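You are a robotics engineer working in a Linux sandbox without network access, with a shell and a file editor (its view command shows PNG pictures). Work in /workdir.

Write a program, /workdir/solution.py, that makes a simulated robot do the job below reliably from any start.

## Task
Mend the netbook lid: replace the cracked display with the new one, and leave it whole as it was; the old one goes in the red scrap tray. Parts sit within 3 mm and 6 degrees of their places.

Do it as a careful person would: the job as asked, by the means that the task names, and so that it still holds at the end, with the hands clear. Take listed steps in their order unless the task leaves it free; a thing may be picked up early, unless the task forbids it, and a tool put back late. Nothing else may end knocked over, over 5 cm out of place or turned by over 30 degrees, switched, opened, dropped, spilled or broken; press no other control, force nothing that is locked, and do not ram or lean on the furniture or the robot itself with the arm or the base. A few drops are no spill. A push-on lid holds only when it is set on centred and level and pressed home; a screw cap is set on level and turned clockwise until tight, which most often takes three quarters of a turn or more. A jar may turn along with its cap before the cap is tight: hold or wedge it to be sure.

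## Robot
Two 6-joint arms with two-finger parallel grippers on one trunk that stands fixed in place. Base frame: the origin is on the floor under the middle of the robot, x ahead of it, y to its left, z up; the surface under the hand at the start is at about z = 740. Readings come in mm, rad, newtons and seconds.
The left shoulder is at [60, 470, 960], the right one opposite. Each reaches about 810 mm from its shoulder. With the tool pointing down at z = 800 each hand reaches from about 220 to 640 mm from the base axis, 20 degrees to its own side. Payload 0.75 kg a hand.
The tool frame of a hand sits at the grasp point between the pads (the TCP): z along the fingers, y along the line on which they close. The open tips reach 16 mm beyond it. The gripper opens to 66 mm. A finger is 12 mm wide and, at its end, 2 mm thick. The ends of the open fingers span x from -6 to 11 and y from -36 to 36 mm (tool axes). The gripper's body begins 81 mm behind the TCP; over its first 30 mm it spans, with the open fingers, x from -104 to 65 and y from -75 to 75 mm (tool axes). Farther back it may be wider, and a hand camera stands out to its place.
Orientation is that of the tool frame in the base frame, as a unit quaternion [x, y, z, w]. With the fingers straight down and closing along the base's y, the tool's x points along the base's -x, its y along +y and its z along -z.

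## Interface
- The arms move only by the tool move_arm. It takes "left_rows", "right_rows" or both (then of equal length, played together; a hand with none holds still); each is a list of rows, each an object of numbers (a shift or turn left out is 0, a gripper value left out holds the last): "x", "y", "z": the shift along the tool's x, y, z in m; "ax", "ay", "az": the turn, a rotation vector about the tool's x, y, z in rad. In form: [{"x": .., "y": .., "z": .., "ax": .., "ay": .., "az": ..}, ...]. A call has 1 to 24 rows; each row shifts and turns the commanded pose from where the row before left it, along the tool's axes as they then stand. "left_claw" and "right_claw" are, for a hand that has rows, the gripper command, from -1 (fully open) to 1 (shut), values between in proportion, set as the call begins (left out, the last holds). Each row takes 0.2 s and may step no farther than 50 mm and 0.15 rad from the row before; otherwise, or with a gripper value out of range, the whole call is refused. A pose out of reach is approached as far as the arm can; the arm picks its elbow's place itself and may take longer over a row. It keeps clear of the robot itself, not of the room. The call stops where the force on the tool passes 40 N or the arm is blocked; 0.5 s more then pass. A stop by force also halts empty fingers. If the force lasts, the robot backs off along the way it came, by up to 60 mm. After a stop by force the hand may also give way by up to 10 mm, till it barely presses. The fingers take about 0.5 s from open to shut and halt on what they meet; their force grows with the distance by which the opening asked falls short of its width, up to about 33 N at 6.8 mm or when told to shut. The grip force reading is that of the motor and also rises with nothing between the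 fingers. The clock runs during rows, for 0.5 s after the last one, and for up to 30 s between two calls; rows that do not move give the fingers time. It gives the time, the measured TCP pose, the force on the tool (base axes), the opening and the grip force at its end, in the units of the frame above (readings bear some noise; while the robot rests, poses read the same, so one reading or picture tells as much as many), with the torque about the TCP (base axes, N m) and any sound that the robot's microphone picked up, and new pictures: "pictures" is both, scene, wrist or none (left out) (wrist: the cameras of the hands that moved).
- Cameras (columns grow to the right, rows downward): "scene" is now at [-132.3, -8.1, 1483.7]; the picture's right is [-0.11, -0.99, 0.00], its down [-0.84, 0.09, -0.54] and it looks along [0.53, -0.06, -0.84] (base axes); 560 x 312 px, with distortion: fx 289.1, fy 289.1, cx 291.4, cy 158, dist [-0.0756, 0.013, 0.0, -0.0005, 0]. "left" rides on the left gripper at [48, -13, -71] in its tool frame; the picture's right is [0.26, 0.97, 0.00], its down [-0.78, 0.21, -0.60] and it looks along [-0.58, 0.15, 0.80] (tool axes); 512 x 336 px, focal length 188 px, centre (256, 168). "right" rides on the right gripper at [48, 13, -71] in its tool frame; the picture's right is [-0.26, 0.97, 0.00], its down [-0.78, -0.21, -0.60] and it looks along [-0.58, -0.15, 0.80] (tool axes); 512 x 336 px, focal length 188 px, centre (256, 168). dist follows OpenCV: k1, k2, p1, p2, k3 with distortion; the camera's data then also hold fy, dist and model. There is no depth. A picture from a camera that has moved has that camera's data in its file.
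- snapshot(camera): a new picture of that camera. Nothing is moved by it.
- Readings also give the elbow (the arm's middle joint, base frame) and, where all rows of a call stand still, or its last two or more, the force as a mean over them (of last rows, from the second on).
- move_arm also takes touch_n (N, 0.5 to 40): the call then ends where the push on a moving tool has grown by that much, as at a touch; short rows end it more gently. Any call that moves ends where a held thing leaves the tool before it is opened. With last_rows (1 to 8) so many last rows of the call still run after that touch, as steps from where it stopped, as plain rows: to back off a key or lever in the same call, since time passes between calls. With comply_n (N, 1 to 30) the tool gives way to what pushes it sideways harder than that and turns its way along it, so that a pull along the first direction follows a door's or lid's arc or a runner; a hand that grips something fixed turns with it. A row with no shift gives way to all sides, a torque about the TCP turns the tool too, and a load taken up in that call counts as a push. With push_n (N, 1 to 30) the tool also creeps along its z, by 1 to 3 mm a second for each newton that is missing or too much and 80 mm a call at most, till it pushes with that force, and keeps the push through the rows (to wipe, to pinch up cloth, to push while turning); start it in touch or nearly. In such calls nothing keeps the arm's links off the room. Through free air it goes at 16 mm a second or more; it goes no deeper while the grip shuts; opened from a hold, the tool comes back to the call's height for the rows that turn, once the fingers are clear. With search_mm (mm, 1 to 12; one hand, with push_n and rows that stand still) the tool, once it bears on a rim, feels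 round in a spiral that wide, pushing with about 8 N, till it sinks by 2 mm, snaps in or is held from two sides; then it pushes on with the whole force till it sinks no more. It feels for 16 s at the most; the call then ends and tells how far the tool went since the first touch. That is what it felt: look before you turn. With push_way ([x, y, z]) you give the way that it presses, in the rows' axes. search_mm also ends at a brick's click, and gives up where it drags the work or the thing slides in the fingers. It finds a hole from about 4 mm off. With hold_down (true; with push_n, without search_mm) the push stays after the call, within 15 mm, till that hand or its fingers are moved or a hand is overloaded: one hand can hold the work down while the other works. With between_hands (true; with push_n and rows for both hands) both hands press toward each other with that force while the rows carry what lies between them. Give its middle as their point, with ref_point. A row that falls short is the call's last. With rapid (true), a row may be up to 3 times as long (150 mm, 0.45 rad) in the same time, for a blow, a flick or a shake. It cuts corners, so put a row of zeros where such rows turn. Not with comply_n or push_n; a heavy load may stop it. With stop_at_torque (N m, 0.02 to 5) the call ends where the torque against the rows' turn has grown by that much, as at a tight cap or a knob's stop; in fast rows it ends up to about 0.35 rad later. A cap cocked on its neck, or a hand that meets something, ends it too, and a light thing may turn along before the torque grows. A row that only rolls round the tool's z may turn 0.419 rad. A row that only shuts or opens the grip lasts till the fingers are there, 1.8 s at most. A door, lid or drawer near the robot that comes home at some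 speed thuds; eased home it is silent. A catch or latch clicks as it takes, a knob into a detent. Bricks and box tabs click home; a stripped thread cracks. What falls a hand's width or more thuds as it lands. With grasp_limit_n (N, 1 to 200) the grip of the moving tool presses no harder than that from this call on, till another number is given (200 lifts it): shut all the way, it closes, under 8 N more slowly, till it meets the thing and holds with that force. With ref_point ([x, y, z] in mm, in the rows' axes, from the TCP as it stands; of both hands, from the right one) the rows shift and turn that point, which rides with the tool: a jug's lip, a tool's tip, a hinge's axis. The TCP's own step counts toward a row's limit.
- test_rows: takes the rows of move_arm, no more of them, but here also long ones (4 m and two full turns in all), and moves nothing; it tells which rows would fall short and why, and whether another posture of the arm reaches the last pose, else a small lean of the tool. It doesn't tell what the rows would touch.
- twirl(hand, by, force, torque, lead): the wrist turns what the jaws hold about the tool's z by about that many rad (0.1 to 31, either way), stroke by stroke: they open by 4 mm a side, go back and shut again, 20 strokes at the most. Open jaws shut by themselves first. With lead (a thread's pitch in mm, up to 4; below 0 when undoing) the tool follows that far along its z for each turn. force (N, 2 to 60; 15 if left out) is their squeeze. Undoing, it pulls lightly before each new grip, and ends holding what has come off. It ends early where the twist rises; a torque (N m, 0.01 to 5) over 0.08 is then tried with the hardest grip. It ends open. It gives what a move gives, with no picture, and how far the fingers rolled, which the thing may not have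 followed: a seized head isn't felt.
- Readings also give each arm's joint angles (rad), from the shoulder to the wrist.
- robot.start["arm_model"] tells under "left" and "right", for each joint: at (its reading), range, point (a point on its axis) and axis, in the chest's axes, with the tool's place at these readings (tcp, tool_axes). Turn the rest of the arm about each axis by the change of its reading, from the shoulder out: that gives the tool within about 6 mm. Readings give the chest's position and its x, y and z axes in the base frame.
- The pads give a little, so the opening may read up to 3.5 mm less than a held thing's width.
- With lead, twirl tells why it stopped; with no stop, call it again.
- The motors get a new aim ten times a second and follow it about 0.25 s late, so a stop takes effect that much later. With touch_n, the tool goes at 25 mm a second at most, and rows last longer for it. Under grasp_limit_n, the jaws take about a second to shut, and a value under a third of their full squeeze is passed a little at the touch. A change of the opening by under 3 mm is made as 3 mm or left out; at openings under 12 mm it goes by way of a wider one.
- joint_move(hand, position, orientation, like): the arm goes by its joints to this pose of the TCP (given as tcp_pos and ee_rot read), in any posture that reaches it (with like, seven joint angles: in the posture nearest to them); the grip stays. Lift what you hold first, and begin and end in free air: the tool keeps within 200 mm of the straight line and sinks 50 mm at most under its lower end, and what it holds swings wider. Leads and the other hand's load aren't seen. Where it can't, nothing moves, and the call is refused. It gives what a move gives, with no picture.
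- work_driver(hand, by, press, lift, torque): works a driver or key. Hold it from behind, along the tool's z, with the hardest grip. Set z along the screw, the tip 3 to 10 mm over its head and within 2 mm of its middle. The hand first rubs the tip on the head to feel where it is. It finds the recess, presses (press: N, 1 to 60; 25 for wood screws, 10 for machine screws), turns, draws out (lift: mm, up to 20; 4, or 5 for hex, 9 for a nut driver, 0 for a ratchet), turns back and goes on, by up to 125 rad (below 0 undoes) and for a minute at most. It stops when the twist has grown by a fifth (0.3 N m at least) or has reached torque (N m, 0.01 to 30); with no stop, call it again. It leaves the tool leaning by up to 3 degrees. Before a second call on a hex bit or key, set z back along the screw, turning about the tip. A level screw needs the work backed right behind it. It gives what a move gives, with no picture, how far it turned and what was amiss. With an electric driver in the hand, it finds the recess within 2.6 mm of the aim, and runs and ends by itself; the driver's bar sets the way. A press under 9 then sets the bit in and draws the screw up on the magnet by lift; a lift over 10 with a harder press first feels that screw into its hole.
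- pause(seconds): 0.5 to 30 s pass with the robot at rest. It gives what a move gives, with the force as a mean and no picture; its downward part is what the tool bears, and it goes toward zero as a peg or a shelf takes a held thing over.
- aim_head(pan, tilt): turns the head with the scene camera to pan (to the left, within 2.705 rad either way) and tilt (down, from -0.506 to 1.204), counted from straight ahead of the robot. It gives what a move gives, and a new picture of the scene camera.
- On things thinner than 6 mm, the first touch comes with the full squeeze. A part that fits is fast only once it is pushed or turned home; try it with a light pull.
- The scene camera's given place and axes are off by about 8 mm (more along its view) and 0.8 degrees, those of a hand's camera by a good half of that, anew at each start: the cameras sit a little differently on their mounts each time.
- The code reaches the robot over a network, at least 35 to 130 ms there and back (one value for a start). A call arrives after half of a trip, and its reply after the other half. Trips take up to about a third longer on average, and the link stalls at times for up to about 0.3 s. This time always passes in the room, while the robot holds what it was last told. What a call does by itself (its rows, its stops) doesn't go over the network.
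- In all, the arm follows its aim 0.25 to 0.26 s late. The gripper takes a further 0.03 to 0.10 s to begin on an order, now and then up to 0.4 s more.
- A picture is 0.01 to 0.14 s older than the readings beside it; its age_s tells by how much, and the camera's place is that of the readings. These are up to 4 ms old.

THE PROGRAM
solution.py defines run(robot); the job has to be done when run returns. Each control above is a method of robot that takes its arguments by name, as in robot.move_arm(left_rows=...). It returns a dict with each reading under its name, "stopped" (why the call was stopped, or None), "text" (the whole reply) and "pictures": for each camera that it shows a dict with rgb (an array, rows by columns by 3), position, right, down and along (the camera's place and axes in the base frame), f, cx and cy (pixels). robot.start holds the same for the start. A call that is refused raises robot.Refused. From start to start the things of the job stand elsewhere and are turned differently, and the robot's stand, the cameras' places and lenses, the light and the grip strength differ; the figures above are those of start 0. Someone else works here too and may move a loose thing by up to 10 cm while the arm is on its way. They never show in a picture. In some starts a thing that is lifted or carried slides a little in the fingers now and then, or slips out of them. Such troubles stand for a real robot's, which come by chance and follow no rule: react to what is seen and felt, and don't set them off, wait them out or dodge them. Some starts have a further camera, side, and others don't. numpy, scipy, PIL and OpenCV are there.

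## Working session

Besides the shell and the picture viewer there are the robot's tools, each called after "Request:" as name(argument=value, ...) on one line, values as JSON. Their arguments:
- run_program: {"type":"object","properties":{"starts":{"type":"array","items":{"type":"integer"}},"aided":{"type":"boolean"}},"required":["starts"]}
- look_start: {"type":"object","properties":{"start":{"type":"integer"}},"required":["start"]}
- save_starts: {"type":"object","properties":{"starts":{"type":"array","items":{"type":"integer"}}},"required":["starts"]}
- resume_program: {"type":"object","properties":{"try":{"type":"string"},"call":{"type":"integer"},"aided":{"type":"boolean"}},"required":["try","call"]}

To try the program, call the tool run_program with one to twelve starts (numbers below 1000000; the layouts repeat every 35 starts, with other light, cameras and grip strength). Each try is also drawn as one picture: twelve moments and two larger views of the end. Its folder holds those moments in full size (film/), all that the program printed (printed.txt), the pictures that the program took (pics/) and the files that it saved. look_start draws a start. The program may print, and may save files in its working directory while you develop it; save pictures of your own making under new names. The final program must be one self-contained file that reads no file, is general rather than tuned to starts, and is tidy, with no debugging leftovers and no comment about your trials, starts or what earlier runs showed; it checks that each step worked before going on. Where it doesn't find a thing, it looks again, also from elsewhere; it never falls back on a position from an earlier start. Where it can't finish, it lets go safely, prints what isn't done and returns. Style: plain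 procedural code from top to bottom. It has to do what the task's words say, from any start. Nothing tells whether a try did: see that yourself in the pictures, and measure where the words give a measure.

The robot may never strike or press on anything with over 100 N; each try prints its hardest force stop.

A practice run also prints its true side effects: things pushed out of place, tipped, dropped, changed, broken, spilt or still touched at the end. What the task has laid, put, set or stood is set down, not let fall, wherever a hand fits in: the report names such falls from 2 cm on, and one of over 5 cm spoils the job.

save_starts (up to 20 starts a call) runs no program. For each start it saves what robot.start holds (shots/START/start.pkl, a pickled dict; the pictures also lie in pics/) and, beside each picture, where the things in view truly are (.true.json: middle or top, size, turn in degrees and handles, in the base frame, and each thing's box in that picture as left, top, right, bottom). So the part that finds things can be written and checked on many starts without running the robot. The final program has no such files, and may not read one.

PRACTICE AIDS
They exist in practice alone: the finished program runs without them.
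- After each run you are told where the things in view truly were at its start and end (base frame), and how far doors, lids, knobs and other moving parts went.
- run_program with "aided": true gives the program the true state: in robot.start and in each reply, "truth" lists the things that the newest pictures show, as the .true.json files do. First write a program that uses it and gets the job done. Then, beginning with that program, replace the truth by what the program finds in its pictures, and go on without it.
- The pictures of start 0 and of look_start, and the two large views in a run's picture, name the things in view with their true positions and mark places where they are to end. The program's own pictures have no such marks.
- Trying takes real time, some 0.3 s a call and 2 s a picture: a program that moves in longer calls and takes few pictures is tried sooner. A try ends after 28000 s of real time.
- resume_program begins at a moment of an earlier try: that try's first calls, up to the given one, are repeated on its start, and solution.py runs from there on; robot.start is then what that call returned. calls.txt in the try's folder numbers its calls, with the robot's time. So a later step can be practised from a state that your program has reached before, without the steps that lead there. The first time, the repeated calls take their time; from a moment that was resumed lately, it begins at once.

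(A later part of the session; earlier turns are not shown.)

```bash
cd /workdir; sed -n 400,800p solution.py
```

```text
def values_at(image, pixels):
    return map_coordinates(image, [pixels[..., 1], pixels[..., 0]], order=1, mode="nearest")


def cover_hull(view, mask, camera, points):
    pixels = np.clip(project(view, camera, points)[0], -5000, 5000)
    cv2.fillConvexPoly(mask, cv2.convexHull(pixels.round().astype(np.int32)), 1)


def finger_mask(view, mount, gap, grow):
    mask = np.zeros(view.rgb.shape[:2], np.uint8)
    for sign in (1, -1):
        for hull in FINGER_HULLS:
            cover_hull(view, mask, mount, (hull + [0, gap / 2, 0]) * [1, sign, 1])
    mask[[0, -1]] = mask[:, [0, -1]] = 1
    return cv2.dilate(mask, np.ones((2 * grow + 1,) * 2, np.uint8)) > 0


def make_view(arm, picture):
    """A hand camera's picture as grey, blue and red channels, with the fingers masked out."""
    smooth = cv2.GaussianBlur(np.asarray(picture["rgb"], np.float32), (0, 0), 0.7)
    red, green, blue = smooth.transpose(2, 0, 1)
    total = red + green + blue + 40
    view = SimpleNamespace(
        rgb=smooth, focal=picture["f"], centre=np.array([picture["cx"], picture["cy"]]) - 0.5, gap=arm.gap,
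        channels=(np.sqrt(smooth.mean(2) + 5) * 20, (blue - red) / total * 500, (red - green) / total * 250))
    view.mask = finger_mask(view, arm.mount, arm.gap, 3)
    view.camera = tool_pose(arm) @ arm.mount
    return view


def snapshot(arm):
    return make_view(arm, arm.robot.snapshot(camera=arm.side)["pictures"][arm.side])


def hidden(eye, points, solids):
    """Whether each point is hidden from eye by one of solids, a list of (pose, boxes)."""
    out = np.zeros(len(points), bool)
    for pose, boxes in solids:
        boxes, back = np.array(boxes, float), inverse(pose)
        start = carry(back, points)[:, None]
        way = carry(back, eye) - start + 1e-9
        low, high = (boxes[:, 0::2] + 0.2 - start) / way, (boxes[:, 1::2] - 0.2 - start) / way
        enter, leave = np.minimum(low, high).max(2), np.maximum(low, high).min(2)
        out |= ((enter < leave) & (leave > 0) & (enter < 1)).any(1)
    return out


def edge_samples(view, camera, edges, solids):
    """Visible points along edges, about 5 pixels apart, with the picture's normal at each."""
    table = np.array(edges, float)
    along = np.linspace(0, 1, 80)
    lines = table[:, None, 0] + (table[:, 1] - table[:, 0])[:, None] * along[:, None]
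    pixels, depth = project(view, camera, lines)
    inside = (depth > 15) & (np.abs(pixels - view.centre) < view.centre + 20).all(2)
    length = np.linalg.norm(np.diff(pixels, axis=1), axis=2) * (inside[:, 1:] & inside[:, :-1])
    length = np.c_[np.zeros(len(table)), length.cumsum(1)]
    which, share = [], []
    for index in np.flatnonzero(length[:, -1] > 5):
        span = length[index, -1] - 3
        count = max(1, int(span / 5))
        share += list(np.interp(1.5 + (np.arange(count) + 0.5) * span / count, length[index], along))
        which += [index] * count
    which = np.array(which, int)
    points = table[which, 0] + (table[which, 1] - table[which, 0]) * np.array(share)[:, None]
    pixels = project(view, camera, points)[0]
    seen = ~blocked(view, pixels) & ~hidden(camera[:3, 3], points, solids)
    which, points, pixels = which[seen], points[seen], pixels[seen]
    tangent = project(view, camera, points + (table[which, 1] - table[which, 0]) * 1e-3)[0] - pixels
    normal = tangent[:, ::-1] * [-1, 1] / np.linalg.norm(tangent, axis=1)[:, None]
    outward = project(view, camera, points + table[which, 3] * 0.1)[0] - pixels
    normal *= np.where((outward * normal).sum(1) < 0, -1, 1)[:, None]
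    return SimpleNamespace(which=which, points=points, pixels=pixels, normal=normal, kind=table[which, 2])


def edge_strength(view, samples, reach):
    """Offsets along the samples' normals, and how well the picture's slope there fits each sample's kind."""
    steps = np.arange(-reach - 1.5, reach + 1.6, 0.5)
    line = samples.pixels[:, None] + samples.normal[:, None] * steps[:, None]
    tangent = samples.normal[:, None, ::-1] * [-1, 1]
    slopes = []
    for channel in view.channels:
        profile = sum(values_at(channel, line + tangent * side) for side in (-2, 0, 2)) / 3
        slopes.append((profile[:, 4:] - profile[:, :-4]) / 2)
    slopes = np.stack(slopes, 2)
    strength = np.where(samples.kind.any(1)[:, None], (slopes * samples.kind[:, None]).sum(2),
                        np.sqrt(slopes ** 2 @ [1, 0.3, 0.3]))
    return steps[2:-2], strength * ~blocked(view, line[:, 2:-2])


def match_edges(view, camera, edges, solids, reach):
    """Edge samples, each with the place where the picture shows it (found) and a weight."""
    samples = edge_samples(view, camera, edges, solids)
    steps, strength = edge_strength(view, samples, reach)
    left, middle, right = strength[:, :-2], strength[:, 1:-1], strength[:, 2:]
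    peaks = middle * ((middle >= right) & (middle > left) & (middle > 2.5) & (left != 0) & (right != 0))
    best = (np.sqrt(np.abs(peaks)) * np.exp(-(steps[1:-1] / reach) ** 2)).argmax(1)
    pick = np.arange(len(best)), best
    fine = (left[pick] - right[pick]) / (2 * (left[pick] - 2 * middle[pick] + right[pick]) - 1e-9)
    samples.found = samples.pixels + samples.normal * (steps[1:-1][best] + 0.5 * np.clip(fine, -1, 1))[:, None]
    samples.weight = np.clip(peaks[pick] / 8, 0, 1)
    return samples


def edge_errors(view, camera, points, samples, reach):
    """Errors in pixels of points against their samples, their slopes by the points, and robust weights."""
    local = (points - camera[:3, 3]) @ camera[:3, :3]
    depth = np.maximum(local[:, 2:], 1)
    error = ((local[:, :2] / depth * view.focal + view.centre - samples.found) * samples.normal).sum(1)
    slope = np.c_[samples.normal, -(samples.normal * local[:, :2]).sum(1) / depth[:, 0]] * view.focal / depth
    scale = max(0.7, reach / 3)
    return error, slope @ camera[:3, :3].T, samples.weight / (1 + (error / scale) ** 2) ** 2 / (2 * scale) ** 2


def agreement(error, samples):
    return (np.abs(error) < 1.2) & (samples.weight > 0)


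def fit_pose(views, shape, guess, deviation, pivot, solids, step, reaches):
    """Fit the pose of a shape to views, beginning a step from guess.

    shape(eye) gives its edges and boxes; deviation tells how far it may have shifted and turned
    from guess, in the frame pivot. The fit tells the share and number of its visible edge samples
    that the pictures confirm, and a merit that counts an unlikely pose down.
    """
    axes = np.kron(np.eye(2), pivot[:3, :3])
    information = axes @ np.diag(1 / deviation ** 2) @ axes.T
    moved, relative = nudged(pivot, step), inverse(pivot) @ guess
    for reach in reaches:
        matches, back = [], inverse(moved @ relative)
        for view in views:
            camera = back @ view.camera
            edges, boxes = shape(camera[:3, 3])
            around = [(np.eye(4), boxes)] + [(back @ place, more) for place, more in solids]
            matches.append(match_edges(view, camera, edges, around, reach))
        for _ in range(3):
            total, gradient, good = information, information @ offset(moved, pivot), []
            for view, samples in zip(views, matches):
                points = carry(moved @ relative, samples.points)
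                error, slope, weight = edge_errors(view, view.camera, points, samples, reach)
                jacobian = np.c_[slope, np.cross(points - moved[:3, 3], slope)]
                total = total + jacobian.T @ (jacobian * weight[:, None])
                gradient = gradient + jacobian.T @ (weight * error)
                good += list(agreement(error, samples))
            moved = nudged(moved, -np.linalg.solve(total, gradient))
    step, share = offset(moved, pivot), sum(good) / max(12, len(good))
    return SimpleNamespace(pose=moved @ relative, step=step, share=share, count=sum(good),
                           merit=share - 0.004 * step @ information @ step)


def ring(box, kind, level=5, trim=0.0):
    """The four edges of a box's top (level 5) or bottom (level 4)."""
    x0, x1, y0, y1 = box[:4]
    z = box[level]
    return [((x0, y0 + trim, z), (x0, y1 - trim, z), kind, (-1, 0, 0)),
            ((x1, y0 + trim, z), (x1, y1 - trim, z), kind, (1, 0, 0)),
            ((x0 + trim, y0, z), (x1 - trim, y0, z), kind, (0, -1, 0)),
            ((x0 + trim, y1, z), (x1 - trim, y1, z), kind, (0, 1, 0))]


def facing(box, eye):
    return eye[0] < box[0], eye[0] > box[1], eye[1] < box[2], eye[1] > box[3]


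def outline(box, eye, kind, trim=0.0):
    """The level edges of a box that border on its background, seen from eye."""
    pairs = zip(ring(box, kind, 5, trim), ring(box, kind, 4, trim), facing(box, eye))
    return [bottom if near else top for top, bottom, near in pairs]


def feet(box, eye, kind=ANY):
    """The bottom edges of the sides of a box that eye sees."""
    return [edge for edge, near in zip(ring(box, kind, 4), facing(box, eye)) if near]


def uprights(box, eye, kind=ANY):
    """The upright edges of a box that border on its background."""
    near = facing(box, eye)
    return [((box[i], box[j], box[4]), (box[i], box[j], box[5]), kind, (2 * i - 1, 2 * j - 5, 0))
            for i in (0, 1) for j in (2, 3) if near[i] != near[j]]


# ---------------------------------------------------------------- the kit's shapes

# Boxes are (x0, x1, y0, y1, z0, z1).
BOARD = (-205, 135, -440, 440, -5, 0)
PLATE = (-113, 113, -148, 148, 4.1, 6.1)
SHELL = (-92.9, 92.9, -132.8, 132.8, 6.1, 14.3)
FOIL = (-55.4, 72.4, -105.3, 105.3, 9.2, 9.25)
CLAMPS = [(x - 7.4, x + 7.4, y, y + 11.2, 6.1, 10.4) for x in (-62, 62) for y in (-144, 132.8)]
POSTS = [(-106.3, -97.2, y - 12.1, y + 12.1, 6.1, 21.9) for y in (-92, 92)]
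BEZEL = (-93, 93, -132.8, 132.8, 14.3, 24.5)
WINDOW = (-53.4, 74.3, -112, 112, 14.3, 24.5)
PANEL = (-64.4, 79.1, -117.5, 117.5, 9.3, 14.6)
GLASS = (-58.5, 75.2, -114.6, 114.6, 9.3, 14.6)
EARS = [(-38.2, 52, -123.8, -117.6, 9.3, 22), (-38.2, 52, 117.6, 123.8, 9.3, 22)]
TAB = (-71.5, -64.4, -32, 32, 9.8, 11)
TRAY = (-90, 90, -135.5, 135.5, 4, 21.7)
COVER = (-7.5, 7.5, -15, 15, -17, 0)
COVER_LIP = (-7.5, 16.3, -15, 15, -2, 0)
PLUG = (-8.55, 8.55, -12, 12, -10.5, 0)
PLUG_LABEL = (-6.1, 6.2, -8.7, 8.7, -1, 0)
TRAY_PLACE = shift(-107, 300)
IN_TRAY = shift(-4, 0, TRAY[4] - PANEL[4])
TABLE_HEIGHT = -5.0
STOCK = np.array([-80.0, -325.0, -1.0])                      # where the search for the new display begins


def frame_boxes(outer, inner):
    x0, x1, y0, y1, z0, z1 = outer
    return [(x0, inner[0], y0, y1, z0, z1), (inner[1], x1, y0, y1, z0, z1),
            (x0, x1, y0, inner[2], z0, z1), (x0, x1, inner[3], y1, z0, z1)]


def within(box, x, y):
    return (x > box[0]) & (x < box[1]) & (y > box[2]) & (y < box[3])


def corners(box):
    return np.array([(x, y, box[4]) for x in box[:2] for y in box[2:4]])


def board_shape(eye):
    near, _, right, left = ring(BOARD, FROM_BLUE)
    far = [((BOARD[1], 250 * side, 0), (BOARD[1], 440 * side, 0), FROM_BLUE, (1, 0, 0)) for side in (1, -1)]
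    return [near, right, left] + far, [BOARD]


def lid_sketch(eye):
    return outline(PLATE, eye, TO_BLUE), [PLATE] + frame_boxes(SHELL, (-90.5, 90.5, -130.5, 130.5)) + POSTS


def lid_shape(eye):
    edges, boxes = lid_sketch(eye)
    edges += feet(SHELL, eye, TO_LIGHT) + ring(FOIL, TO_DARK)
    edges += [edge for box in CLAMPS for edge in outline(box, eye, FROM_RED)]
    return edges + [edge for box in POSTS for edge in ring(box, ANY)], boxes


def tray_shape(eye):
    return outline(TRAY, eye, FROM_RED, 12), frame_boxes((-88, 88, -133, 133, 4, 21.7), (-87, 87, -132, 132))


def bezel_shape(eye):
    edges = ring(BEZEL, ANY) + ring(WINDOW, ANY) + uprights(BEZEL, eye) + feet(BEZEL, eye) + ring(WINDOW, ANY, 4)
    return edges, frame_boxes(BEZEL, WINDOW)


def bezel_sketch(eye):
    inner = zip(ring(WINDOW, TO_DARK), ring(WINDOW, TO_DARK, 4), facing(WINDOW, eye))
    edges = outline(BEZEL, eye, TO_LIGHT) + [top if near else bottom for top, bottom, near in inner]
    return edges, frame_boxes(BEZEL, WINDOW)


def display_sketch(eye):
    return ring(GLASS, TO_LIGHT), [PANEL] + EARS


def display_shape(eye):
    edges = ring(PANEL, ANY) + ring(GLASS, TO_LIGHT) + ring(EARS[0], ANY) + ring(EARS[1], ANY)
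    return edges + [ring(TAB, ANY)[i] for i in (0, 2, 3)], [PANEL, TAB] + EARS


def cover_shape(eye):
    return ring(COVER_LIP, ANY) + uprights(COVER, eye) + feet(COVER, eye), [COVER, COVER_LIP]


def plug_shape(eye):
    return ring(PLUG, ANY) + ring(PLUG_LABEL, TO_BLUE) + uprights(PLUG, eye) + feet(PLUG, eye), [PLUG]


def placed(pose, shape, eye):
    """A shape's edges in the frame in which it has this pose."""
    edges = shape(carry(inverse(pose), eye))[0]
    return [(carry(pose, a), carry(pose, b), kind, pose[:3, :3] @ out) for a, b, kind, out in edges]


def solids_of(kit, but=None):
    """All that can hide an edge: the parts whose place is known."""
    return [(part.pose, part.shape(np.zeros(3))[1]) for part in kit.values()
            if part.pose is not None and part is not but and part.box is not BOARD]


def fixed_scene(kit, eye, rough):
    """Edges that stand fast in the lid's frame, and all that can hide them."""
    edges = []
    for part in kit.values():
        if part.fast and not (rough and part.grips):
            edges += placed(part.pose, part.sketch if rough else part.shape, eye)
    return edges, solids_of(kit)


def new_part(name, shape, box, seat, grips=(), width=0.0, entry=0.0, aside=None):
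    """A part, at its seat.

    grips are the fingertips' places on it, each with a cost; width is what the fingers then
    close on; entry is the height over the seat at which its guides begin; aside is where it
    waits. A search for it tries the heights in floors, and freedom is how far a fit may stray
    from a rough guess. It is fast while it is known to be at its seat.
    """
    large = box[3] > 100
    sketches = {lid_shape: lid_sketch, bezel_shape: bezel_sketch, display_shape: display_sketch}
    if not grips:
        floors, freedom = (box[4],), spread((7, 7, 0.5), (0.3, 0.3, 5))
    elif large:
        floors, freedom = (0, 16), spread(10, (4, 4, 5))
    else:
        floors, freedom = (0, 8, 20), spread((8, 8, 4), (3, 4, 14))
    return SimpleNamespace(name=name, shape=shape, sketch=sketches.get(shape, shape), box=box, seat=seat, pose=seat,
                           grips=grips, width=width, entry=entry, aside=aside, large=large,
                           floors=floors, freedom=freedom, fast=True, clicked=True)


def new_kit():
    """All the things of the job by name. The new display's place is not known yet."""
    cover = [((-1.7, 0, -10.5), 0)]
    bars = [((x, y, 17.3), abs(x + 3) / 2) for x in (-3, -22, -40) for y in (122.4, -122.4)]
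    ears = [((x, y, GLASS[5]), abs(x - 7)) for x in (7, -8, 22) for y in (120.7, -120.7)]
    parts = [
        new_part("board", board_shape, BOARD, np.eye(4)),
        new_part("lid", lid_shape, PLATE, np.eye(4)),
        new_part("tray", tray_shape, TRAY, TRAY_PLACE),
        new_part("left cover", cover_shape, COVER, shift(-101.8, 92, 27.2), cover, 30, 14.5, shift(-162, 80, 17)),
        new_part("right cover", cover_shape, COVER, shift(-101.8, -92, 27.2), cover, 30, 14.5, shift(-162, -80, 17)),
        new_part("bezel", bezel_shape, BEZEL, np.eye(4), bars, 20.8, 5.0, shift(0, 586, TABLE_HEIGHT - BEZEL[4])),
        new_part("plug", plug_shape, PLUG, shift(-74.9, 0, 22.1), [((-1, 0, -6), 0)], 24, 5.0, shift(-158, 0, 10.5)),
        new_part("old display", display_shape, PANEL, np.eye(4), ears, 6.2, 5.5),
        new_part("new display", display_shape, PANEL, np.eye(4), ears, 6.2, 5.5)]
    kit = {part.name: part for part in parts}
    kit["new display"].pose = None
    kit["new display"].fast = False
    return kit


# ---------------------------------------------------------------- finding the hands and the lid

def given_mount(start, side):
    picture = start["pictures"][side]
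    tool = Rotation.from_quat(start[side + "_ee_rot"]).as_matrix()
    axes = np.array([picture["right"], picture["down"], picture["along"]]).T
    camera = frame(Rotation.from_matrix(axes).as_matrix(), picture["position"])
    return inverse(frame(tool, start[side + "_tcp_pos"])) @ camera


def finger_edges(gap):
    """The three straight lines of each finger's outline, in the tool frame."""
    edges = []
    for sign in (1, -1):
        for a, b, out in (((-2.5, 0.2, 14), (-17.9, 4.4, -29), (-1, -1, 0)),
                          ((-0.8, 0, 16), (6.9, 0, 16), (0, -1, 1)),
                          ((8.3, 2.9, 14), (14.2, 14.9, -14), (1, 1, 0))):
            ends = (np.array([a, b]) + [0, gap / 2, 0]) * [1, sign, 1]
            edges.append((ends[0], ends[1], TO_LIGHT, np.array(out) * [1, sign, 1]))
    return edges


def fit_mount(views, given):
    """Where the camera sits on the hand, from the fingers' outlines; and the share of them confirmed."""
    for view in views:
        view.mask = np.zeros_like(view.mask)
    grid = np.stack(np.meshgrid(*[np.arange(-14, 14.1, 1.75)] * 3), -1).reshape(-1, 1, 3)
    score = 0
    for view in views:
        samples = edge_samples(view, given, finger_edges(view.gap), [])
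        pixels = project(view, given, samples.points[::2] - grid)[0]
        across = samples.normal[::2] * 3
        contrast = values_at(view.channels[0], pixels + across) - values_at(view.channels[0], pixels - across)
        score = score + np.clip(contrast, -10, 40).mean(1)
    step = np.r_[grid[score.argmax(), 0], 0, 0, 0]
    for reach in (6, 4, 3, 2, 2):
        matches = [match_edges(view, nudged(given, step), finger_edges(view.gap), [], reach) for view in views]

        def errors(step):
            parts = [edge_errors(view, nudged(given, step), samples.points, samples, reach)[0] * samples.weight
                     for view, samples in zip(views, matches)]
            return np.r_[np.concatenate(parts), step / spread(5, 0.35)]
        fit = least_squares(errors, step, loss="soft_l1", f_scale=0.5, x_scale=spread(1, 0.3))
        step = fit.x
    weights = np.concatenate([samples.weight for samples in matches])
    return nudged(given, step), np.mean((np.abs(fit.fun[:-6]) < 1) & (weights > 0.3))


def board_scorer(view):
    """A function that tells how well the blue board and the red tray suit a picture, for poses of its camera."""
    x, y = (grid.ravel() for grid in np.meshgrid(np.arange(-240, 180, 16.0), np.arange(-500, 500, 16.0)))
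    tray = within(TRAY, x - TRAY_PLACE[0, 3], y - TRAY_PLACE[1, 3])
    blue = within(BOARD, x, y) & ~within(PLATE, x, y) & ~tray
    known = ~((y < -190) & (y > -460) & (x < 70) & (x > -205))
    points = np.c_[x, y, np.where(blue, 0, 10)][known]
    images = [cv2.GaussianBlur(channel, (0, 0), 3) for channel in view.channels[1:]]
    low, high = np.percentile(images[0][~view.mask], [45, 97])
    images = [np.clip((images[0] - low) / (high - low + 1e-6), 0, 1) - 0.5, np.clip(images[1] / 60, 0, 1) - 0.5]
    labels = [np.where(blue, 1.0, -0.5)[known], np.where(tray, 1.0, -0.3)[known]]

    def score(camera):
        pixels, depth = project(view, camera, points)
        seen = (depth > 50) & ~blocked(view, pixels)
        cols, rows = pixels[seen].round().astype(int).T
        return sum(image[rows, cols] @ label[seen] for image, label in zip(images, labels)) / (seen.sum() + 300)
    return score
```

```bash
cd /workdir; sed -n 800,1200p solution.py
```

```text
    return score


def search_board(arm, view):
    """Set the arm's state roughly by the board's colours: the lid's place from a grid, then the wrist's offsets too."""
    score = board_scorer(view)
    camera = chain(arm, arm.joints)[0] @ arm.mount
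    places = [shift(x, y, BOARD_HEIGHT) @ turn("z", yaw)
              for x in range(330, 680, 25) for y in range(-300, 301, 25) for yaw in range(-24, 25, 6)]
    assume_lid(arm, max(places, key=lambda place: score(inverse(place) @ camera)))
    doubt_lid(arm, 0, 5)
    chance, free = np.random.default_rng(0), [0, 3, 4, 5, 6, 7]
    states = np.tile(arm.state, (300, 1))
    middle, scatter = arm.state[free], arm.doubt[np.ix_(free, free)] * 1.5
    for _ in range(10):
        states[:, free] = chance.multivariate_normal(middle, scatter, len(states))
        merit = [score(tool_model(arm, state)[0] @ arm.mount) - 0.2 * state[3:6] @ state[3:6] for state in states]
        best = states[np.argsort(merit)[-40:]][:, free]
        middle, scatter = best.mean(0), 0.3 * scatter + np.cov(best.T)
    arm.state[free] = middle


def assume_lid(arm, place):
    """Put a place of the lid in the base frame into the arm's state; its turn goes into the waist's offset."""
    spin = turn("z", -yaw_of(place))[:3, :3]
    arm.state[0] += arm.sign * np.radians(yaw_of(place))
    arm.state[6:9] = spin @ (place[:3, 3] - arm.pivots[1]) + arm.pivots[1]


def doubt_lid(arm, mm, degrees):
    """Allow for the lid having slid and turned by about that much."""
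    out = arm.state[6:8] - arm.pivots[1][:2]
    slopes = np.zeros((len(arm.state), 3))
    slopes[6:8, :2] = mm * np.eye(2)
    slopes[[0, 6, 7], 2] = np.radians(degrees) * np.array([arm.sign, out[1], -out[0]])
    arm.doubt = arm.doubt + slopes @ slopes.T


def fit_state(arm, kit, view, state, reaches):
    """Refine a guess of the arm's state by the fixed edges in view.

    Gives the share of edges confirmed, the state and its covariance.
    """
    information = np.linalg.inv(arm.doubt)
    for reach in reaches:
        camera = tool_model(arm, state)[0] @ arm.mount
        samples = match_edges(view, camera, *fixed_scene(kit, camera[:3, 3], reach > 5), reach)
        for _ in range(4):
            tool, by_state = tool_model(arm, state)
            error, slope, weight = edge_errors(view, tool @ arm.mount, samples.points, samples, reach)
            jacobian = -np.c_[slope, np.cross(samples.points - tool[:3, 3], slope)] @ by_state
            total = information + jacobian.T @ (jacobian * weight[:, None])
            state = state - np.linalg.solve(total, information @ (state - arm.state) + jacobian.T @ (weight * error))
    good = agreement(error, samples)
    return good.sum() / max(len(good), 40), state, np.linalg.inv(total)


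def correct(arm, kit, view, enough=0.7, least=0.5, restarts=0):
    """Correct the arm's state by a view, searching wider till enough edges agree; gives their share."""
    guesses = np.random.default_rng(0).multivariate_normal(arm.state, arm.doubt / 8, restarts)
    trials = [(arm.state, (4, 2.5, 2)), (arm.state, (9, 6, 4, 2.5, 2))]
    trials += [(guess, (16, 11, 7, 4, 2.5, 2)) for guess in [arm.state, *guesses][:restarts]]
    best = (0, None, None)
    for guess, reaches in trials:
        best = max(best, fit_state(arm, kit, view, guess, reaches), key=lambda fit: fit[0])
        if best[0] >= enough:
            break
    if best[0] >= least:
        arm.state, arm.doubt = best[1:]
        follow(arm)
    view.camera = tool_pose(arm) @ arm.mount
    return best[0]


def look(arm, kit):
    """A new picture, with the hand's place corrected by it. It is lost if it misses the lid where that should show."""
    view = snapshot(arm)
    doubt_lid(arm, 0.15, 0.03)
    in_sight = len(edge_samples(view, view.camera, *fixed_scene(kit, view.camera[:3, 3], False)).points) >= 40
    view.lost = correct(arm, kit, view) < 0.5 and in_sight
    return view


def find_lid(arm, kit):
    """Look down from high up till the board is found; gives that view and the joint angles it was taken at."""
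    prior = arm.state.copy(), arm.doubt
    for x, y, lean in ((330, 230, 8), (300, 330, 14), (360, 160, 0), (260, 200, 20)):
        arm.state, arm.doubt = prior[0].copy(), prior[1]
        move(arm, hand_at((x, arm.sign * y, 270), -arm.sign * 20, lean, -arm.sign * 20), gap=0)
        view = snapshot(arm)
        search_board(arm, view)
        if correct(arm, kit, view, 0.85, 0.6, restarts=8) >= 0.6:
            return view, arm.joints
    raise Unfinished("the lid was not found")


def find_mount(arm, given):
    """Calibrate the hand camera against the fingers, with the bare table behind them."""
    for x, y, yaw in ((-150, 510, 50), (-60, 500, 30), (-170, 540, 80)):
        move(arm, hand_at((x, arm.sign * y, 130), arm.sign * yaw), gap=FULL_GAP)
        move(arm, hand_at((x, arm.sign * y, 85), arm.sign * yaw, -15, arm.sign * yaw))
        views = [snapshot(arm)]
        set_gap(arm, FULL_GAP / 2)
        views.append(snapshot(arm))
        mount, share = fit_mount(views, given)
        if share > 0.75:
            arm.mount = mount
            return
    raise Unfinished("the %s fingers were not seen clearly" % arm.side)


def survey(arm, kit):
    """Learn the arm's joint offsets from views of the lid, coming lower and turning the wrist."""
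    s = arm.sign
    for point, yaw, lean in (((-130, 170, 200), -35, 5), ((-60, 190, 150), -75, 10), ((-140, 110, 120), -10, 5),
                             ((-20, 170, 90), -100, 15), ((-120, 130, 70), -45, 0), ((-30, 130, 65), 0, 0)):
        point = np.array(point) * [1, s, 1]
        pose = hand_at(point, s * yaw, lean, bearing(arm, point))
        if joints_for(arm, pose, 15) is None:
            pose = reaching(arm, point, s * yaw)
        if pose is not None:
            move(arm, pose, gap=FULL_GAP)
            correct(arm, kit, snapshot(arm), 0.85, 0.6, restarts=4)


def take_bearings(arms, kit):
    """Find the lid with each hand's camera, and learn that camera's mount and that arm's errors."""
    for arm in arms:
        move(arm, hand_at((300, arm.sign * 400, 270)))
    for arm in arms:
        arm.mount = given_mount(arm.robot.start, arm.side)
        doubt = arm.doubt.copy()
        view, joints = find_lid(arm, kit)
        find_mount(arm, arm.mount)
        joints, arm.joints, arm.doubt = arm.joints, joints, doubt
        correct(arm, kit, view, 0.85, 0.6, restarts=4)
        arm.joints = joints
        survey(arm, kit)
        park(arm)
    kit["board"].fast = kit["tray"].fast = False


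# ---------------------------------------------------------------- finding loose parts

CONFIRMED = 0.66                                             # share of a part's edges that a picture has to show


def refit(kit, part, views, guess, deviation, pivot=None, draws=6):
    """The best fit of a part's pose near guess. Its plainest edges lead the way from farther off."""
    pivot = guess if pivot is None else pivot
    problem = guess, deviation, pivot, solids_of(kit, part)
    best = fit_pose(views, part.shape, *problem, np.zeros(6), (3, 2, 1.5))
    steps = np.random.default_rng(0).normal(size=(draws, 6)) * deviation @ np.kron(np.eye(2), pivot[:3, :3].T)
    for index, step in enumerate(steps):
        if best.merit < 0.92:
            rough = fit_pose(views, part.sketch, *problem, step * (index > 1), (24, 14, 8, 4, 2)[min(index, 2):])
            fit = fit_pose(views, part.shape, *problem, rough.step, (2.5, 1.5))
            best = fit if fit.merit > best.merit + 0.025 else best
    return best


def likely_places(view, part, around, yaws):
    """Level poses near the point around in which the outline of a part's top suits a picture best."""
    cell, radius, count = (2.0, 170, 3) if part.large else (0.8, 130, 4)
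    top = [edge for edge in part.shape(np.array([0, 0, 1e4]))[0] if edge[0][2] == edge[1][2] == part.box[5]]
    half = int(np.abs([edge[1][:2] for edge in top]).max() / cell) + 2
    kernels = np.zeros((2, 2 * half + 1, 2 * half + 1), np.float32)
    for a, b, _, out in top:
        i0, j0, i1, j1 = np.round(np.r_[a[:2], b[:2]] / cell).astype(int) + half
        kernels[int(out[0] == 0), i0:i1 + 1, j0:j1 + 1] = 1
    steps = np.arange(-int(radius / cell) - half, int(radius / cell) + half + 1) * cell
    grid = np.stack(np.meshgrid(steps, steps, [part.box[5]], indexing="ij"), -1)[:, :, 0]
    peaks = []
    for yaw in yaws:
        place = shift(*around) @ turn("z", yaw)
        pixels = project(view, view.camera, carry(place, grid))[0].astype(np.float32)
        unseen = cv2.dilate(blocked(view, pixels).astype(np.uint8), np.ones((5, 5), np.uint8)) > 0
        flat = np.stack([cv2.remap(channel, pixels, None, cv2.INTER_LINEAR) for channel in view.channels], -1)
        slopes = [np.sqrt(cv2.Sobel(flat, -1, axis, 1 - axis) ** 2 @ np.float32([1, 0.3, 0.3])) / 8 for axis in (0, 1)]
        score = 0
        for axis in (0, 1):
            edge = np.clip((slopes[axis] - slopes[1 - axis]) / 5, 0, 1) * ~unseen
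            edge = cv2.GaussianBlur(cv2.dilate(edge, np.ones((3, 1) if axis == 0 else (1, 3))), (0, 0), 1.0)
            score = score + cv2.filter2D(np.where(unseen, 0.25, edge).astype(np.float32), -1, kernels[axis])
        tops = (score == cv2.dilate(score, np.ones((9, 9)))) & (np.hypot(grid[..., 0], grid[..., 1]) < radius)
        best = np.argsort(score[tops])[-count:]
        peaks += [(value, place @ shift(x, y)) for value, (x, y, _) in zip(score[tops][best], grid[tops][best])]
    places = []
    for _, pose in sorted(peaks, key=lambda peak: -peak[0]):
        if all(misfit(pose, other, corners(part.box))[0] > 7 * cell for other in places):
            places.append(pose)
            if len(places) == count:
                break
    return places


def tab_shows(view, pose):
    """Whether a display's green contact tab is seen on its hinge side, and not across from it."""
    greens = []
    for x in (-68.5, 83.2):
        pixels = project(view, view.camera, carry(pose, [(x, y, TAB[5]) for y in range(-28, 29, 2) if abs(y) > 11]))[0]
        cols, rows = pixels[~blocked(view, pixels)].round().astype(int).T
        red, green, blue = view.rgb[rows, cols].T
        greens.append(np.sum((green - np.maximum(red, blue)) / (green + 10) > 0.08))
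    return greens[0] > greens[1] + 2


def fit_resting(kit, part, view, guess, deviation):
    """Fit a part near guess. A small one that is about level on the board or the table is taken to stand there."""
    x, y, z = carry(guess, (0, 0, part.box[4]))
    floor = 0 if BOARD[0] < x < BOARD[1] else TABLE_HEIGHT
    if not part.large and not within(PLATE, x, y) and abs(z - floor) < 5 and tilt_of(guess) < 10:
        guess = shift(*guess[:2, 3], floor - part.box[4]) @ turn("z", yaw_of(guess))
        deviation = deviation * [1, 1, 0.2, 0.2, 0.2, 1]
    return refit(kit, part, [view], guess, deviation)


def is_possible(kit, part, pose):
    """Whether a part can rest at pose: not in the place of its twin, not sunk into the lid, and not in the air."""
    for other in kit.values():
        if other is not part and other.shape is part.shape and other.pose is not None:
            if np.linalg.norm(other.pose[:3, 3] - pose[:3, 3]) < part.box[1]:
                return False
    sky = np.array([0, 0, 1e4])
    if part.large:
        rim = carry(pose, np.concatenate([np.linspace(a, b, 150) for a, b, _, _ in ring(part.box, ANY)]))
        return not hidden(sky, rim + (0, 0, 2), solids_of({"lid": kit["lid"]}, part)).any()
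    base = carry(pose, [(0, 0, part.box[4]), *corners(part.box)])
    if base[0, 2] < 3.5:
        return not within(PLATE, *base[0, :2])
    return base[0, 2] < 5 or hidden(sky, base - (0, 0, 5), solids_of(kit, part)).any()


def search_part(kit, part, view, around):
    """The fit of a resting part that suits a picture best, or None.

    A display that has not been seen before may lie either way round; its tab tells which.
    """
    known = part.pose is not None
    fits = [fit_resting(kit, part, view, part.pose, part.freedom / 3)] if known else []
    if not fits or fits[0].merit < 0.85:
        yaws = np.arange(-90, 90, 3 if part.large else 8) + (yaw_of(part.pose) if known else 0)
        places = []
        for floor in part.floors:
            places += likely_places(view, part, np.r_[around[:2], floor - part.box[4]], yaws)
        if not known:
            places += [pose @ shift(PANEL[0] + PANEL[1]) @ turn("z", 180) for pose in places]
        fits += [refit(kit, part, [view], pose, part.freedom, draws=2) for pose in places]
    fits = [fit for fit in fits if fit.count > (50 if part.large else 12) and is_possible(kit, part, fit.pose)]
    fits.sort(key=lambda fit: -fit.merit)
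    fits = [fit for fit in fits if known or tab_shows(view, fit.pose)]
    fits = [fit_resting(kit, part, view, fit.pose, part.freedom / 2) for fit in fits[:3]]
    return max((fit for fit in fits if fit.merit > CONFIRMED), key=lambda fit: fit.merit, default=None)


def nearest(arms, point):
    return min(arms, key=lambda arm: np.linalg.norm(point[:2] + arm.state[6:8] - arm.pivots[1][:2]))


def bring(arms, arm):
    """Make room for an arm to work."""
    for other in arms:
        if other is not arm and other.part is None and not other.parked:
            park(other)
            other.parked = True
    arm.parked = False


def look_over(arms, kit, point, distance, yaw=0.0):
    """A picture of a point of the board from that far, taken by the nearer arm; None if that is out of reach."""
    arm = nearest(arms, point)
    aim = np.r_[point[:2], 0] - turn("z", arm.sign * yaw)[:3, 0] * distance / 8
    pose = reaching(arm, aim, arm.sign * yaw, back=distance)
    if pose is None:
        return None
    bring(arms, arm)
    travel(arm, pose, gap=FULL_GAP)
    return look(arm, kit)


def leave_behind(kit, moved):
    """Express what is loose in the frame of a lid that has moved."""
    for part in kit.values():
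        if not part.fast and part.pose is not None:
            part.pose = inverse(moved) @ part.pose
        if part.aside is not None:
            part.aside = inverse(moved) @ part.aside


def lid_motions(arm, kit, view):
    """Ways in which the lid may have moved, going by a picture, each with the share of edges that confirm it."""
    results = []
    for place in [np.eye(4), *likely_places(view, kit["lid"], np.zeros(3), np.arange(-45, 46, 3))]:
        trial, things = copy(arm), {name: copy(part) for name, part in kit.items()}
        trial.state = arm.state.copy()
        leave_behind(things, place)
        assume_lid(trial, shift(*arm.state[6:9]) @ place)
        doubt_lid(trial, 6, 1.5)
        share, state, _ = fit_state(trial, things, view, trial.state, (9, 6, 4, 2.5, 2))
        moved = tool_pose(arm) @ inverse(tool_model(arm, state)[0])
        results.append((shift(*moved[:2, 3]) @ turn("z", yaw_of(moved)), share))
    return results


def follow_lid(arms, kit):
    """Look whether the lid has been moved, and if so move the lid's frame along with it."""
    motions = [(np.eye(4), CONFIRMED)]
    for distance, yaw in ((280, 0), (320, -50), (240, -25)):
        view = look_over(arms, kit, np.zeros(3), distance, yaw)
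        motions += [] if view is None else lid_motions(nearest(arms, np.zeros(3)), kit, view)
        moved, share = max(motions, key=lambda motion: motion[1])
        if share > 0.8:
            break
    if share > CONFIRMED:
        for arm in arms:
            assume_lid(arm, shift(*arm.state[6:9]) @ moved)
            doubt_lid(arm, 2, 0.5)
        leave_behind(kit, moved)


def find(arms, kit, part):
    """Look for a loose part, first where it was and then from other places, till a picture shows it well."""
    height, best = 230 if part.large else 90, None
    looks = ((0, 0, 0, 0), (0, 0, 60, -60), (-30, 70, 40, 0), (-30, -70, 40, 30), (60, 0, 60, -30),
             (0, 160, 40, -30), (0, -160, 40, 0), (-120, 0, 40, 0), (120, 0, 40, -30))
    for index, (dx, dy, dz, yaw) in enumerate(looks):
        around = (STOCK if part.pose is None else part.pose[:3, 3]) + (dx, dy, 0)
        view = look_over(arms, kit, around, height + dz, yaw)
        if index == 0 and view is not None and view.lost:
            follow_lid(arms, kit)
            continue
        fit = None if view is None else search_part(kit, part, view, around)
        if fit is not None and (best is None or fit.merit > best.merit):
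            best = fit
        if best is not None and best.merit > 0.8 - 0.03 * index:
            part.pose = best.pose
            return
    raise Unfinished("the %s was not found" % part.name)


# ---------------------------------------------------------------- taking, carrying and fitting

PROBES = ((0, 0), (0, 0), (-1, 0), (0, 1), (0, -1))          # aims beside a seat, try by try


def carry_height(part):
    """Height of a carried part's underside: clear of the lid, and low enough for a slip to do no harm."""
    return 42.0 if part.large else 30.0


def aloft(part, hand, pose, yaw):
    """A part's carrying pose over pose. The free end of a large one may droop unseen, so it is held a little high."""
    pitch = -3 * np.sign(tip_of(hand)[1]) if part.large else 0
    return shift(*pose[:2, 3], carry_height(part) - part.box[4]) @ turn("z", yaw) @ turn("x", pitch)


def carrying(part, hand, start, goal, spin):
    """A part's poses on its way: up, round by spin degrees, and across in short legs."""
    yaws = yaw_of(goal) - np.linspace(spin, 0, int(abs(spin) / 45 + 0.9) + 1)
    way = goal[:3, 3] - start[:3, 3]
    legs = int(np.linalg.norm(way) / 110 + 0.9)
    return ([aloft(part, hand, start, yaw) for yaw in yaws]
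            + [aloft(part, hand, shift(*way * (i + 1) / legs) @ start, yaw_of(goal)) for i in range(legs)])


def plan_grip(arms, part, start, goal, flips=(0,)):
    """The arm, the hand's pose on a part and the turn in degrees that suit best to take it to goal, or None.

    A hand flipped by 180 degrees has its camera on the part's far side.
    """
    options = []
    for arm in arms:
        distance = np.linalg.norm(goal[:2, 3] + arm.state[6:8] - arm.pivots[1][:2])
        for point, cost in part.grips:
            for flip in flips:
                for lean in range(-24 if part.large else 0, 31 if flip or part.large else 43, 6):
                    tip = np.add(point, (0, 0, 4.85 * abs(np.sin(np.radians(lean)))))
                    options.append((cost + abs(lean) + flip / 20 + distance / 50, arm, hand_at(tip, flip, lean)))
    short = (yaw_of(goal) - yaw_of(start) + 180) % 360 - 180
    for cost, arm, hand in sorted(options, key=lambda option: option[0]):
        joints = joints_for(arm, start @ hand, 20)
        if joints is not None and joints_for(arm, goal @ hand, 20) is not None:
            for spin in (short, short - np.copysign(360, short)):
                poses = [pose @ hand for pose in [start, *carrying(part, hand, start, goal, spin), goal]]
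                if way_through(arm, poses, 50, joints, 14) is not None:
                    return SimpleNamespace(arm=arm, hand=hand, spin=spin, goal=goal, cost=cost)
    return None


def plan_stop(arms, part, goal):
    """Where no one grip takes a part to goal: the plan to set it down on the way, to be gripped anew."""
    here, yaw = part.pose[:3, 3], yaw_of(part.pose)
    height = 21 - part.box[4] if part.large else here[2] + 3
    stops = [(shift(*here[:2], height) @ turn("z", yaw + degrees), abs(degrees) / 30)
             for degrees in (30, -30, 60, -60, 90, -90, 135, -135, 180)]
    if part.large:
        stops += [(shift(*(here + (goal[:3, 3] - here) * share)[:2], height) @ turn("z", yaw_of(goal)), 10)
                  for share in (0.1, 0.2, 0.3, 0.45, 0.55, 0.7, 0.8, 0.9)]
    else:
        stops += [(part.aside.copy(), -10)]
    plans = []
```

```bash
cd /workdir; sed -n 1200,1600p solution.py
```

```text
    plans = []
    for stop, cost in stops:
        onward = plan_grip(arms, part, stop, goal)
        plan = onward and plan_grip(arms, part, part.pose, stop, (0, 180))
        if plan:
            plans.append((plan.cost + onward.cost + cost, plan))
    if not plans:
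        raise Unfinished("no hand can take the %s to its place" % part.name)
    return min(plans, key=lambda pair: pair[0])[1]


def opening(part):
    return part.width + (10 if part.width < 10 else 13)


def holding(arm):
    return abs(arm.gap - arm.part.width + 0.5) < 2.5


def check_resting(arm, kit, part, deviation):
    """Measure a part again from where the hand is."""
    view = look(arm, kit)
    fit = fit_resting(kit, part, view, part.pose, deviation)
    seen = fit.share >= (0.58 if part.large else 0.5)
    if part.fast and view.lost and not (seen and misfit(fit.pose, part.pose, corners(part.box))[0] < 2):
        raise Again("the lid is not where it was")
    if not seen:
        part.fast = False
        raise Again("the %s is not where it was" % part.name)
    if not part.fast:
        part.pose = fit.pose


def take(arm, kit, part, hand):
    """Close in on a part, looking at it on the way, and grip it."""
    travel(arm, shift(z=55) @ part.pose @ hand, gap=opening(part))
    check_resting(arm, kit, part, part.freedom / 2)
    settle(arm, shift(z=16) @ part.pose @ hand, 1.5)
    check_resting(arm, kit, part, part.freedom / (5 if part.large else 3.5))
    pose = part.pose @ hand
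    if not settle(arm, shift(z=12) @ pose, 1.0):
        raise Again("the way to the %s is blocked" % part.name)
    arm.work = part
    if part.shape is display_shape:
        for depth in (1, 2.5, 4):
            move(arm, shift(z=-depth) @ pose, stride=4, free=False)
            if tool_pose(arm)[2, 3] < pose[2, 3] + 0.6:
                break
    else:
        settle(arm, pose, 1.0, stride=5, tries=5)
    set_gap(arm, 0)
    tips = hand @ shift(*TIP)
    error = offset(inverse(part.pose) @ tool_pose(arm) @ shift(*TIP), tips)
    error[[1, 3, 5]] = 0                                     # the shut fingers centre and square the part
    arm.part, arm.pinch, part.fast = part, arm.gap, False
    arm.grip = shift(*TIP) @ inverse(nudged(tips, error))
    if not holding(arm):
        raise Again("the fingers missed the %s" % part.name)


def measure_held(arm, kit, helper=None):
    """Measure how the held part sits in the hand; a helper's camera watches its far end. Gives the views."""
    part = arm.part
    if not holding(arm):
        raise Again("the %s slipped from the fingers" % part.name)
    views = [look(eye, kit) for eye in (arm, helper) if eye is not None]
    pads = tool_pose(arm) @ shift(3, 0, 12)
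    if part.large:
        steady, slid = spread((0.7, 0.5, 0.7), (3, 1.5 if helper else 0.7, 0.7)), spread((5, 0.7, 3), (6, 6, 1.5))
    else:
        steady, slid = spread((0.8, 0.1, 0.6), (0.2, 2, 0.2)), spread((4, 0.1, 3), (0.2, 10, 0.2))
    fit = refit(kit, part, views, part.pose, steady, pads)
    if fit.merit < 0.8:
        other = refit(kit, part, views, part.pose, slid, pads)
        fit = other if other.merit > fit.merit + 0.1 else fit
    if fit.share < 0.5:
        raise Again("the %s is not seen in the hand" % part.name)
    part.pose, arm.grip = fit.pose, inverse(tool_pose(arm)) @ fit.pose
    return views


def check_grip(arm):
    """A display that hangs down and pries the fingers apart is about to fall."""
    droop = np.degrees(np.arcsin(abs(arm.grip[1, 2])))
    if arm.part.shape is display_shape and (droop > 6 or arm.gap > arm.pinch + 0.5):
        raise Again("the %s has slid in the fingers" % arm.part.name)


def move_part(arm, *poses, **options):
    move(arm, *[pose @ inverse(arm.grip) for pose in poses], **options)
    if not holding(arm):
        raise Again("the %s slipped from the fingers" % arm.part.name)


def settle_part(arm, pose, tolerance):
    settle(arm, pose @ inverse(arm.grip), tolerance, carry(arm.grip, corners(arm.part.box)), stride=6)


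def carry_over(arm, kit, goal, spin):
    """Lift the held part and carry it till it hangs over goal."""
    part = arm.part
    start = yaw_of(part.pose)
    rise = carry_height(part) - carry(part.pose, corners(part.box))[:, 2].min()
    move_part(arm, shift(z=max(rise, 12)) @ part.pose, stride=4, free=False)
    measure_held(arm, kit)
    check_grip(arm)
    spin -= (yaw_of(part.pose) - start + 180) % 360 - 180
    for pose in carrying(part, inverse(arm.grip), part.pose, goal, spin)[1:]:
        here = aloft(part, inverse(arm.grip), part.pose, yaw_of(part.pose))
        if (carry(here, corners(part.box)) - carry(part.pose, corners(part.box)))[:, 2].max() > 6:
            move_part(arm, here, stride=6)
        move_part(arm, pose, stride=14)
        measure_held(arm, kit)
        check_grip(arm)


def let_go(arm):
    """Open the fingers and draw them back upward."""
    part = arm.part
    relax(arm)
    arm.part = None
    set_gap(arm, max(opening(part) - 2, arm.gap + 6) if part.large else part.width + 20)
    move(arm, shift(z=30) @ tool_pose(arm), stride=6, free=False)


def set_down(arm, goal):
    """Set the held part down at goal, or on whatever lies there."""
    settle_part(arm, shift(z=22 if arm.part.large else 8) @ goal, 2.0)
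    move_part(arm, shift(z=4) @ goal, stride=4, free=False)
    touch_down(arm)
    let_go(arm)


def fetch(arms, kit, part, goal):
    """Take a part with the hand that suits best, and carry it over goal; gives that arm."""
    for _ in range(3):
        if not part.fast:
            find(arms, kit, part)
        plan = plan_grip(arms, part, part.pose, goal) or plan_stop(arms, part, goal)
        bring(arms, plan.arm)
        take(plan.arm, kit, part, plan.hand)
        carry_over(plan.arm, kit, plan.goal, plan.spin)
        if plan.goal is goal:
            return plan.arm
        set_down(plan.arm, plan.goal)
    raise Again("the %s is hard to reach" % part.name)


def seated(part):
    """Whether a part lies in its guides. One that clicks home stands a little proud till then."""
    error = carry(part.pose, corners(part.box)) - carry(part.seat, corners(part.box))
    level, proud = np.linalg.norm(error[:, :2], axis=1).max(), error[:, 2].max()
    return level < (2.3 if part.large else 3.5) and proud < (2.7 if part.shape is display_shape else 4.5)


def hover(arm, kit, goal, helper=None):
    """Hold the part over goal, just clear of its guides."""
    part = arm.part
    settle_part(arm, shift(z=part.entry + (14 if part.large else 4)) @ goal, 1.5)
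    if any(view.lost for view in measure_held(arm, kit, helper)):
        raise Again("the lid is not where it was")
    check_grip(arm)
    settle_part(arm, shift(z=part.entry + (3.5 if part.large else 2)) @ goal, 0.9 if part.large else 0.7)


def lower(arm, goal, push):
    """Lower the held part to goal and bear on it; gives how far it drifted aside on the way."""
    before = arm.part.pose
    move_part(arm, goal, stride=2.5, free=False, push=push)
    return offset(arm.part.pose, before)[:2]


def over_seat(part):
    return part.pose[2, 3] - part.seat[2, 3]


def lay_in(arm, kit, helper):
    """Lower a large part into its guides, while the other hand's camera watches its far end."""
    part, drifts = arm.part, [(0, 0)]
    watching = reaching(helper, np.array([-30, -arm.sign * 165, 95]), -helper.sign * 80)
    if watching is None:
        helper = None
    else:
        helper.parked = False
        travel(helper, watching, gap=FULL_GAP)
    for probe in PROBES:
        goal = shift(*(probe - np.mean(drifts, 0))) @ part.seat
        hover(arm, kit, goal, helper)
        drifts.append(lower(arm, goal, 3))
        measure_held(arm, kit, helper)
        if not (part.clicked or seated(part)) and misfit(part.pose, part.seat, corners(part.box))[0] < 1.2:
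            lower(arm, goal, 3)
            measure_held(arm, kit, helper)
        if part.clicked or seated(part):
            return
        move_part(arm, shift(z=part.entry + 8) @ part.pose, stride=4, free=False)
    raise Again("the %s does not go into its guides" % part.name)


def push_on(arm, kit):
    """Lower a small part onto its socket or post, ease it over the chamfer, and push till it clicks.

    A push on the flat rim would tip it in the fingers, so from there it is lifted and aimed anew.
    A cover is aimed a little away from the bezel, whose edge is such a rim.
    """
    part = arm.part
    inside, drifts = max(part.entry - 8, 0), [(0.6 if part.shape is cover_shape else 0, 0)]
    for probe in PROBES:
        goal = shift(*(probe - np.mean(drifts, 0))) @ part.seat
        hover(arm, kit, goal)
        drifts.append(lower(arm, shift(z=inside) @ goal, 2))
        if over_seat(part) < 0.87 * part.entry:
            break
        move_part(arm, shift(z=5) @ part.pose, stride=4, free=False)
    else:
        raise Again("the %s does not find its place" % part.name)
    if over_seat(part) > inside + 2.3 and not part.clicked:
        lower(arm, shift(z=inside) @ goal, 6)
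    if over_seat(part) > inside + 2.3 and not part.clicked:
        feel_in(arm)
    for push in (3, 12, 17, 22, 28) if inside else (12, 17, 22, 28):
        if over_seat(part) < inside + 2.6 and not part.clicked:
            lower(arm, shift(z=-over_seat(part)) @ part.pose, push)
    if over_seat(part) > 2.6 and not part.clicked:
        raise Again("the %s does not go on" % part.name)


def press_resting(arms, kit, part):
    """Push a part home with shut fingertips: the bezel on both side bars at once, a small part in its middle."""
    if part.large:
        spots = [(arm, (-3, arm.sign * 122.4, BEZEL[5] + 1), -arm.sign * 80) for arm in arms]
    else:
        spots = [(nearest(arms, part.seat[:3, 3]), part.seat[:3, 3] + (0, 0, 1), 0)]
        bring(arms, spots[0][0])
    poses = []
    for arm, point, yaw in spots:
        pose = reaching(arm, np.array(point), yaw, 15)
        if pose is None:
            raise Unfinished("the %s hand cannot press the %s" % (arm.side, part.name))
        pose = shift(z=tip_of(pose)[2] - carry(pose, TIP_CORNERS)[:, 2].min()) @ pose
        arm.work, arm.parked = part, False
        travel(arm, shift(z=30) @ pose, gap=FULL_GAP / 2)
        look(arm, kit)
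        set_gap(arm, 0)
        settle(arm, shift(z=7) @ pose, 1.5)
        poses.append((arm, pose))
    for push in (6, 12, 18, 24) if part.large else (10, 16, 22, 28):
        for arm, pose in poses:
            if not part.clicked:
                move(arm, pose, stride=3, free=False, push=push)
    for arm, pose in poses:
        relax(arm)
        move(arm, shift(z=30) @ pose, stride=8, free=False)
        set_gap(arm, FULL_GAP)


def check_seat(arms, kit, part):
    """Look with the hands that are near whether a part lies at its seat."""
    views = [look(arm, kit) for arm in arms if not arm.parked]
    fit = refit(kit, part, views, part.seat, spread(2, 1))
    part.pose = fit.pose
    if fit.share < 0.5 or not seated(part):
        raise Again("the %s does not lie at its seat" % part.name)


# ---------------------------------------------------------------- the steps of the job

def take_off(arms, kit, part):
    """Take a part off the lid and set it down aside."""
    arm = fetch(arms, kit, part, part.aside)
    set_down(arm, part.aside)
    check_resting(arm, kit, part, part.freedom / 3)


def in_tray(kit, part):
    inside = carry(inverse(kit["tray"].pose) @ part.pose, corners(part.box))
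    return (np.abs(inside[:, :2]) < (TRAY[1], TRAY[3])).all() and inside[:, 2].max() < TRAY[4] + 9


def scrap(arms, kit, part):
    """Lay the old display in the scrap tray."""
    tray = kit["tray"]
    if not part.fast:
        find(arms, kit, part)
    find(arms, kit, tray)
    if in_tray(kit, part):
        return
    arm = fetch(arms, kit, part, tray.pose @ IN_TRAY)
    check_resting(arm, kit, tray, tray.freedom / 3)
    set_down(arm, tray.pose @ IN_TRAY)
    check_resting(arm, kit, part, part.freedom / 3)
    if not in_tray(kit, part):
        raise Again("the old display does not lie in the tray")


def put_in(arms, kit, part):
    """Fetch a part and fit it in its seat. All but the display have to click."""
    part.clicked = False
    arm = fetch(arms, kit, part, part.seat)
    if part.large:
        lay_in(arm, kit, next(other for other in arms if other is not arm))
    else:
        push_on(arm, kit)
    let_go(arm)
    check_seat(arms, kit, part)
    if part.shape is not display_shape and not part.clicked:
        press_resting(arms, kit, part)
        if not part.clicked:
            raise Again("the %s has not clicked home" % part.name)
    part.pose, part.fast = part.seat, True


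def recover(arms):
    """Empty the hands without a fall and lift them clear. A large part is set down where it hangs."""
    for arm in arms:
        part = arm.part
        if part is not None:
            if holding(arm) and not part.large and not part.clicked:
                hand = inverse(arm.grip)
                up, over = (aloft(part, hand, pose, yaw_of(part.pose)) for pose in (part.pose, part.aside))
                way = [pose @ hand for pose in (up, over, shift(z=8 - carry_height(part)) @ over)]
                if way_through(arm, [tool_pose(arm), *way], 50, arm.joints, 5) is not None:
                    move(arm, way[0], stride=4, free=False)
                    for pose in way:
                        settle(arm, pose, 2.0, stride=6)
            if arm.gap > 2.5:
                touch_down(arm)
            let_go(arm)
        if not arm.parked:
            relax(arm)
            move(arm, raised(tool_pose(arm), CLEAR_HEIGHT), stride=8, free=False)


def carry_out(arms, kit, step, part):
    """Do a step, and begin it anew where something goes wrong."""
    for _ in range(8):
        try:
            return step(arms, kit, part)
        except (Again, arms[0].robot.Refused) as trouble:
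            print("Trying again:", trouble)
        recover(arms)
        follow_lid(arms, kit)
    raise Unfinished("too many tries went wrong")


STEPS = (
    (take_off, "left cover"), (take_off, "right cover"), (take_off, "bezel"), (take_off, "plug"),
    (scrap, "old display"),
    (put_in, "new display"), (put_in, "plug"), (put_in, "bezel"), (put_in, "left cover"), (put_in, "right cover"))


def run(robot):
    arms = [new_arm(robot, side) for side in ("left", "right")]
    kit = new_kit()
    to_do = list(STEPS)
    troubles = Unfinished, Again, robot.Refused
    try:
        take_bearings(arms, kit)
        while to_do:
            step, name = to_do[0]
            carry_out(arms, kit, step, kit[name])
            to_do.pop(0)
        print("The new display is in, and the lid is whole again.")
    except troubles as trouble:
        print("Stopped:", trouble)
        print("Not done:", ", ".join("%s the %s" % (step.__name__.replace("_", " "), name) for step, name in to_do))
    try:
        recover(arms)
        for arm in arms:
            park(arm)
    except troubles as trouble:
        print("The hands may not be clear:", trouble)
```

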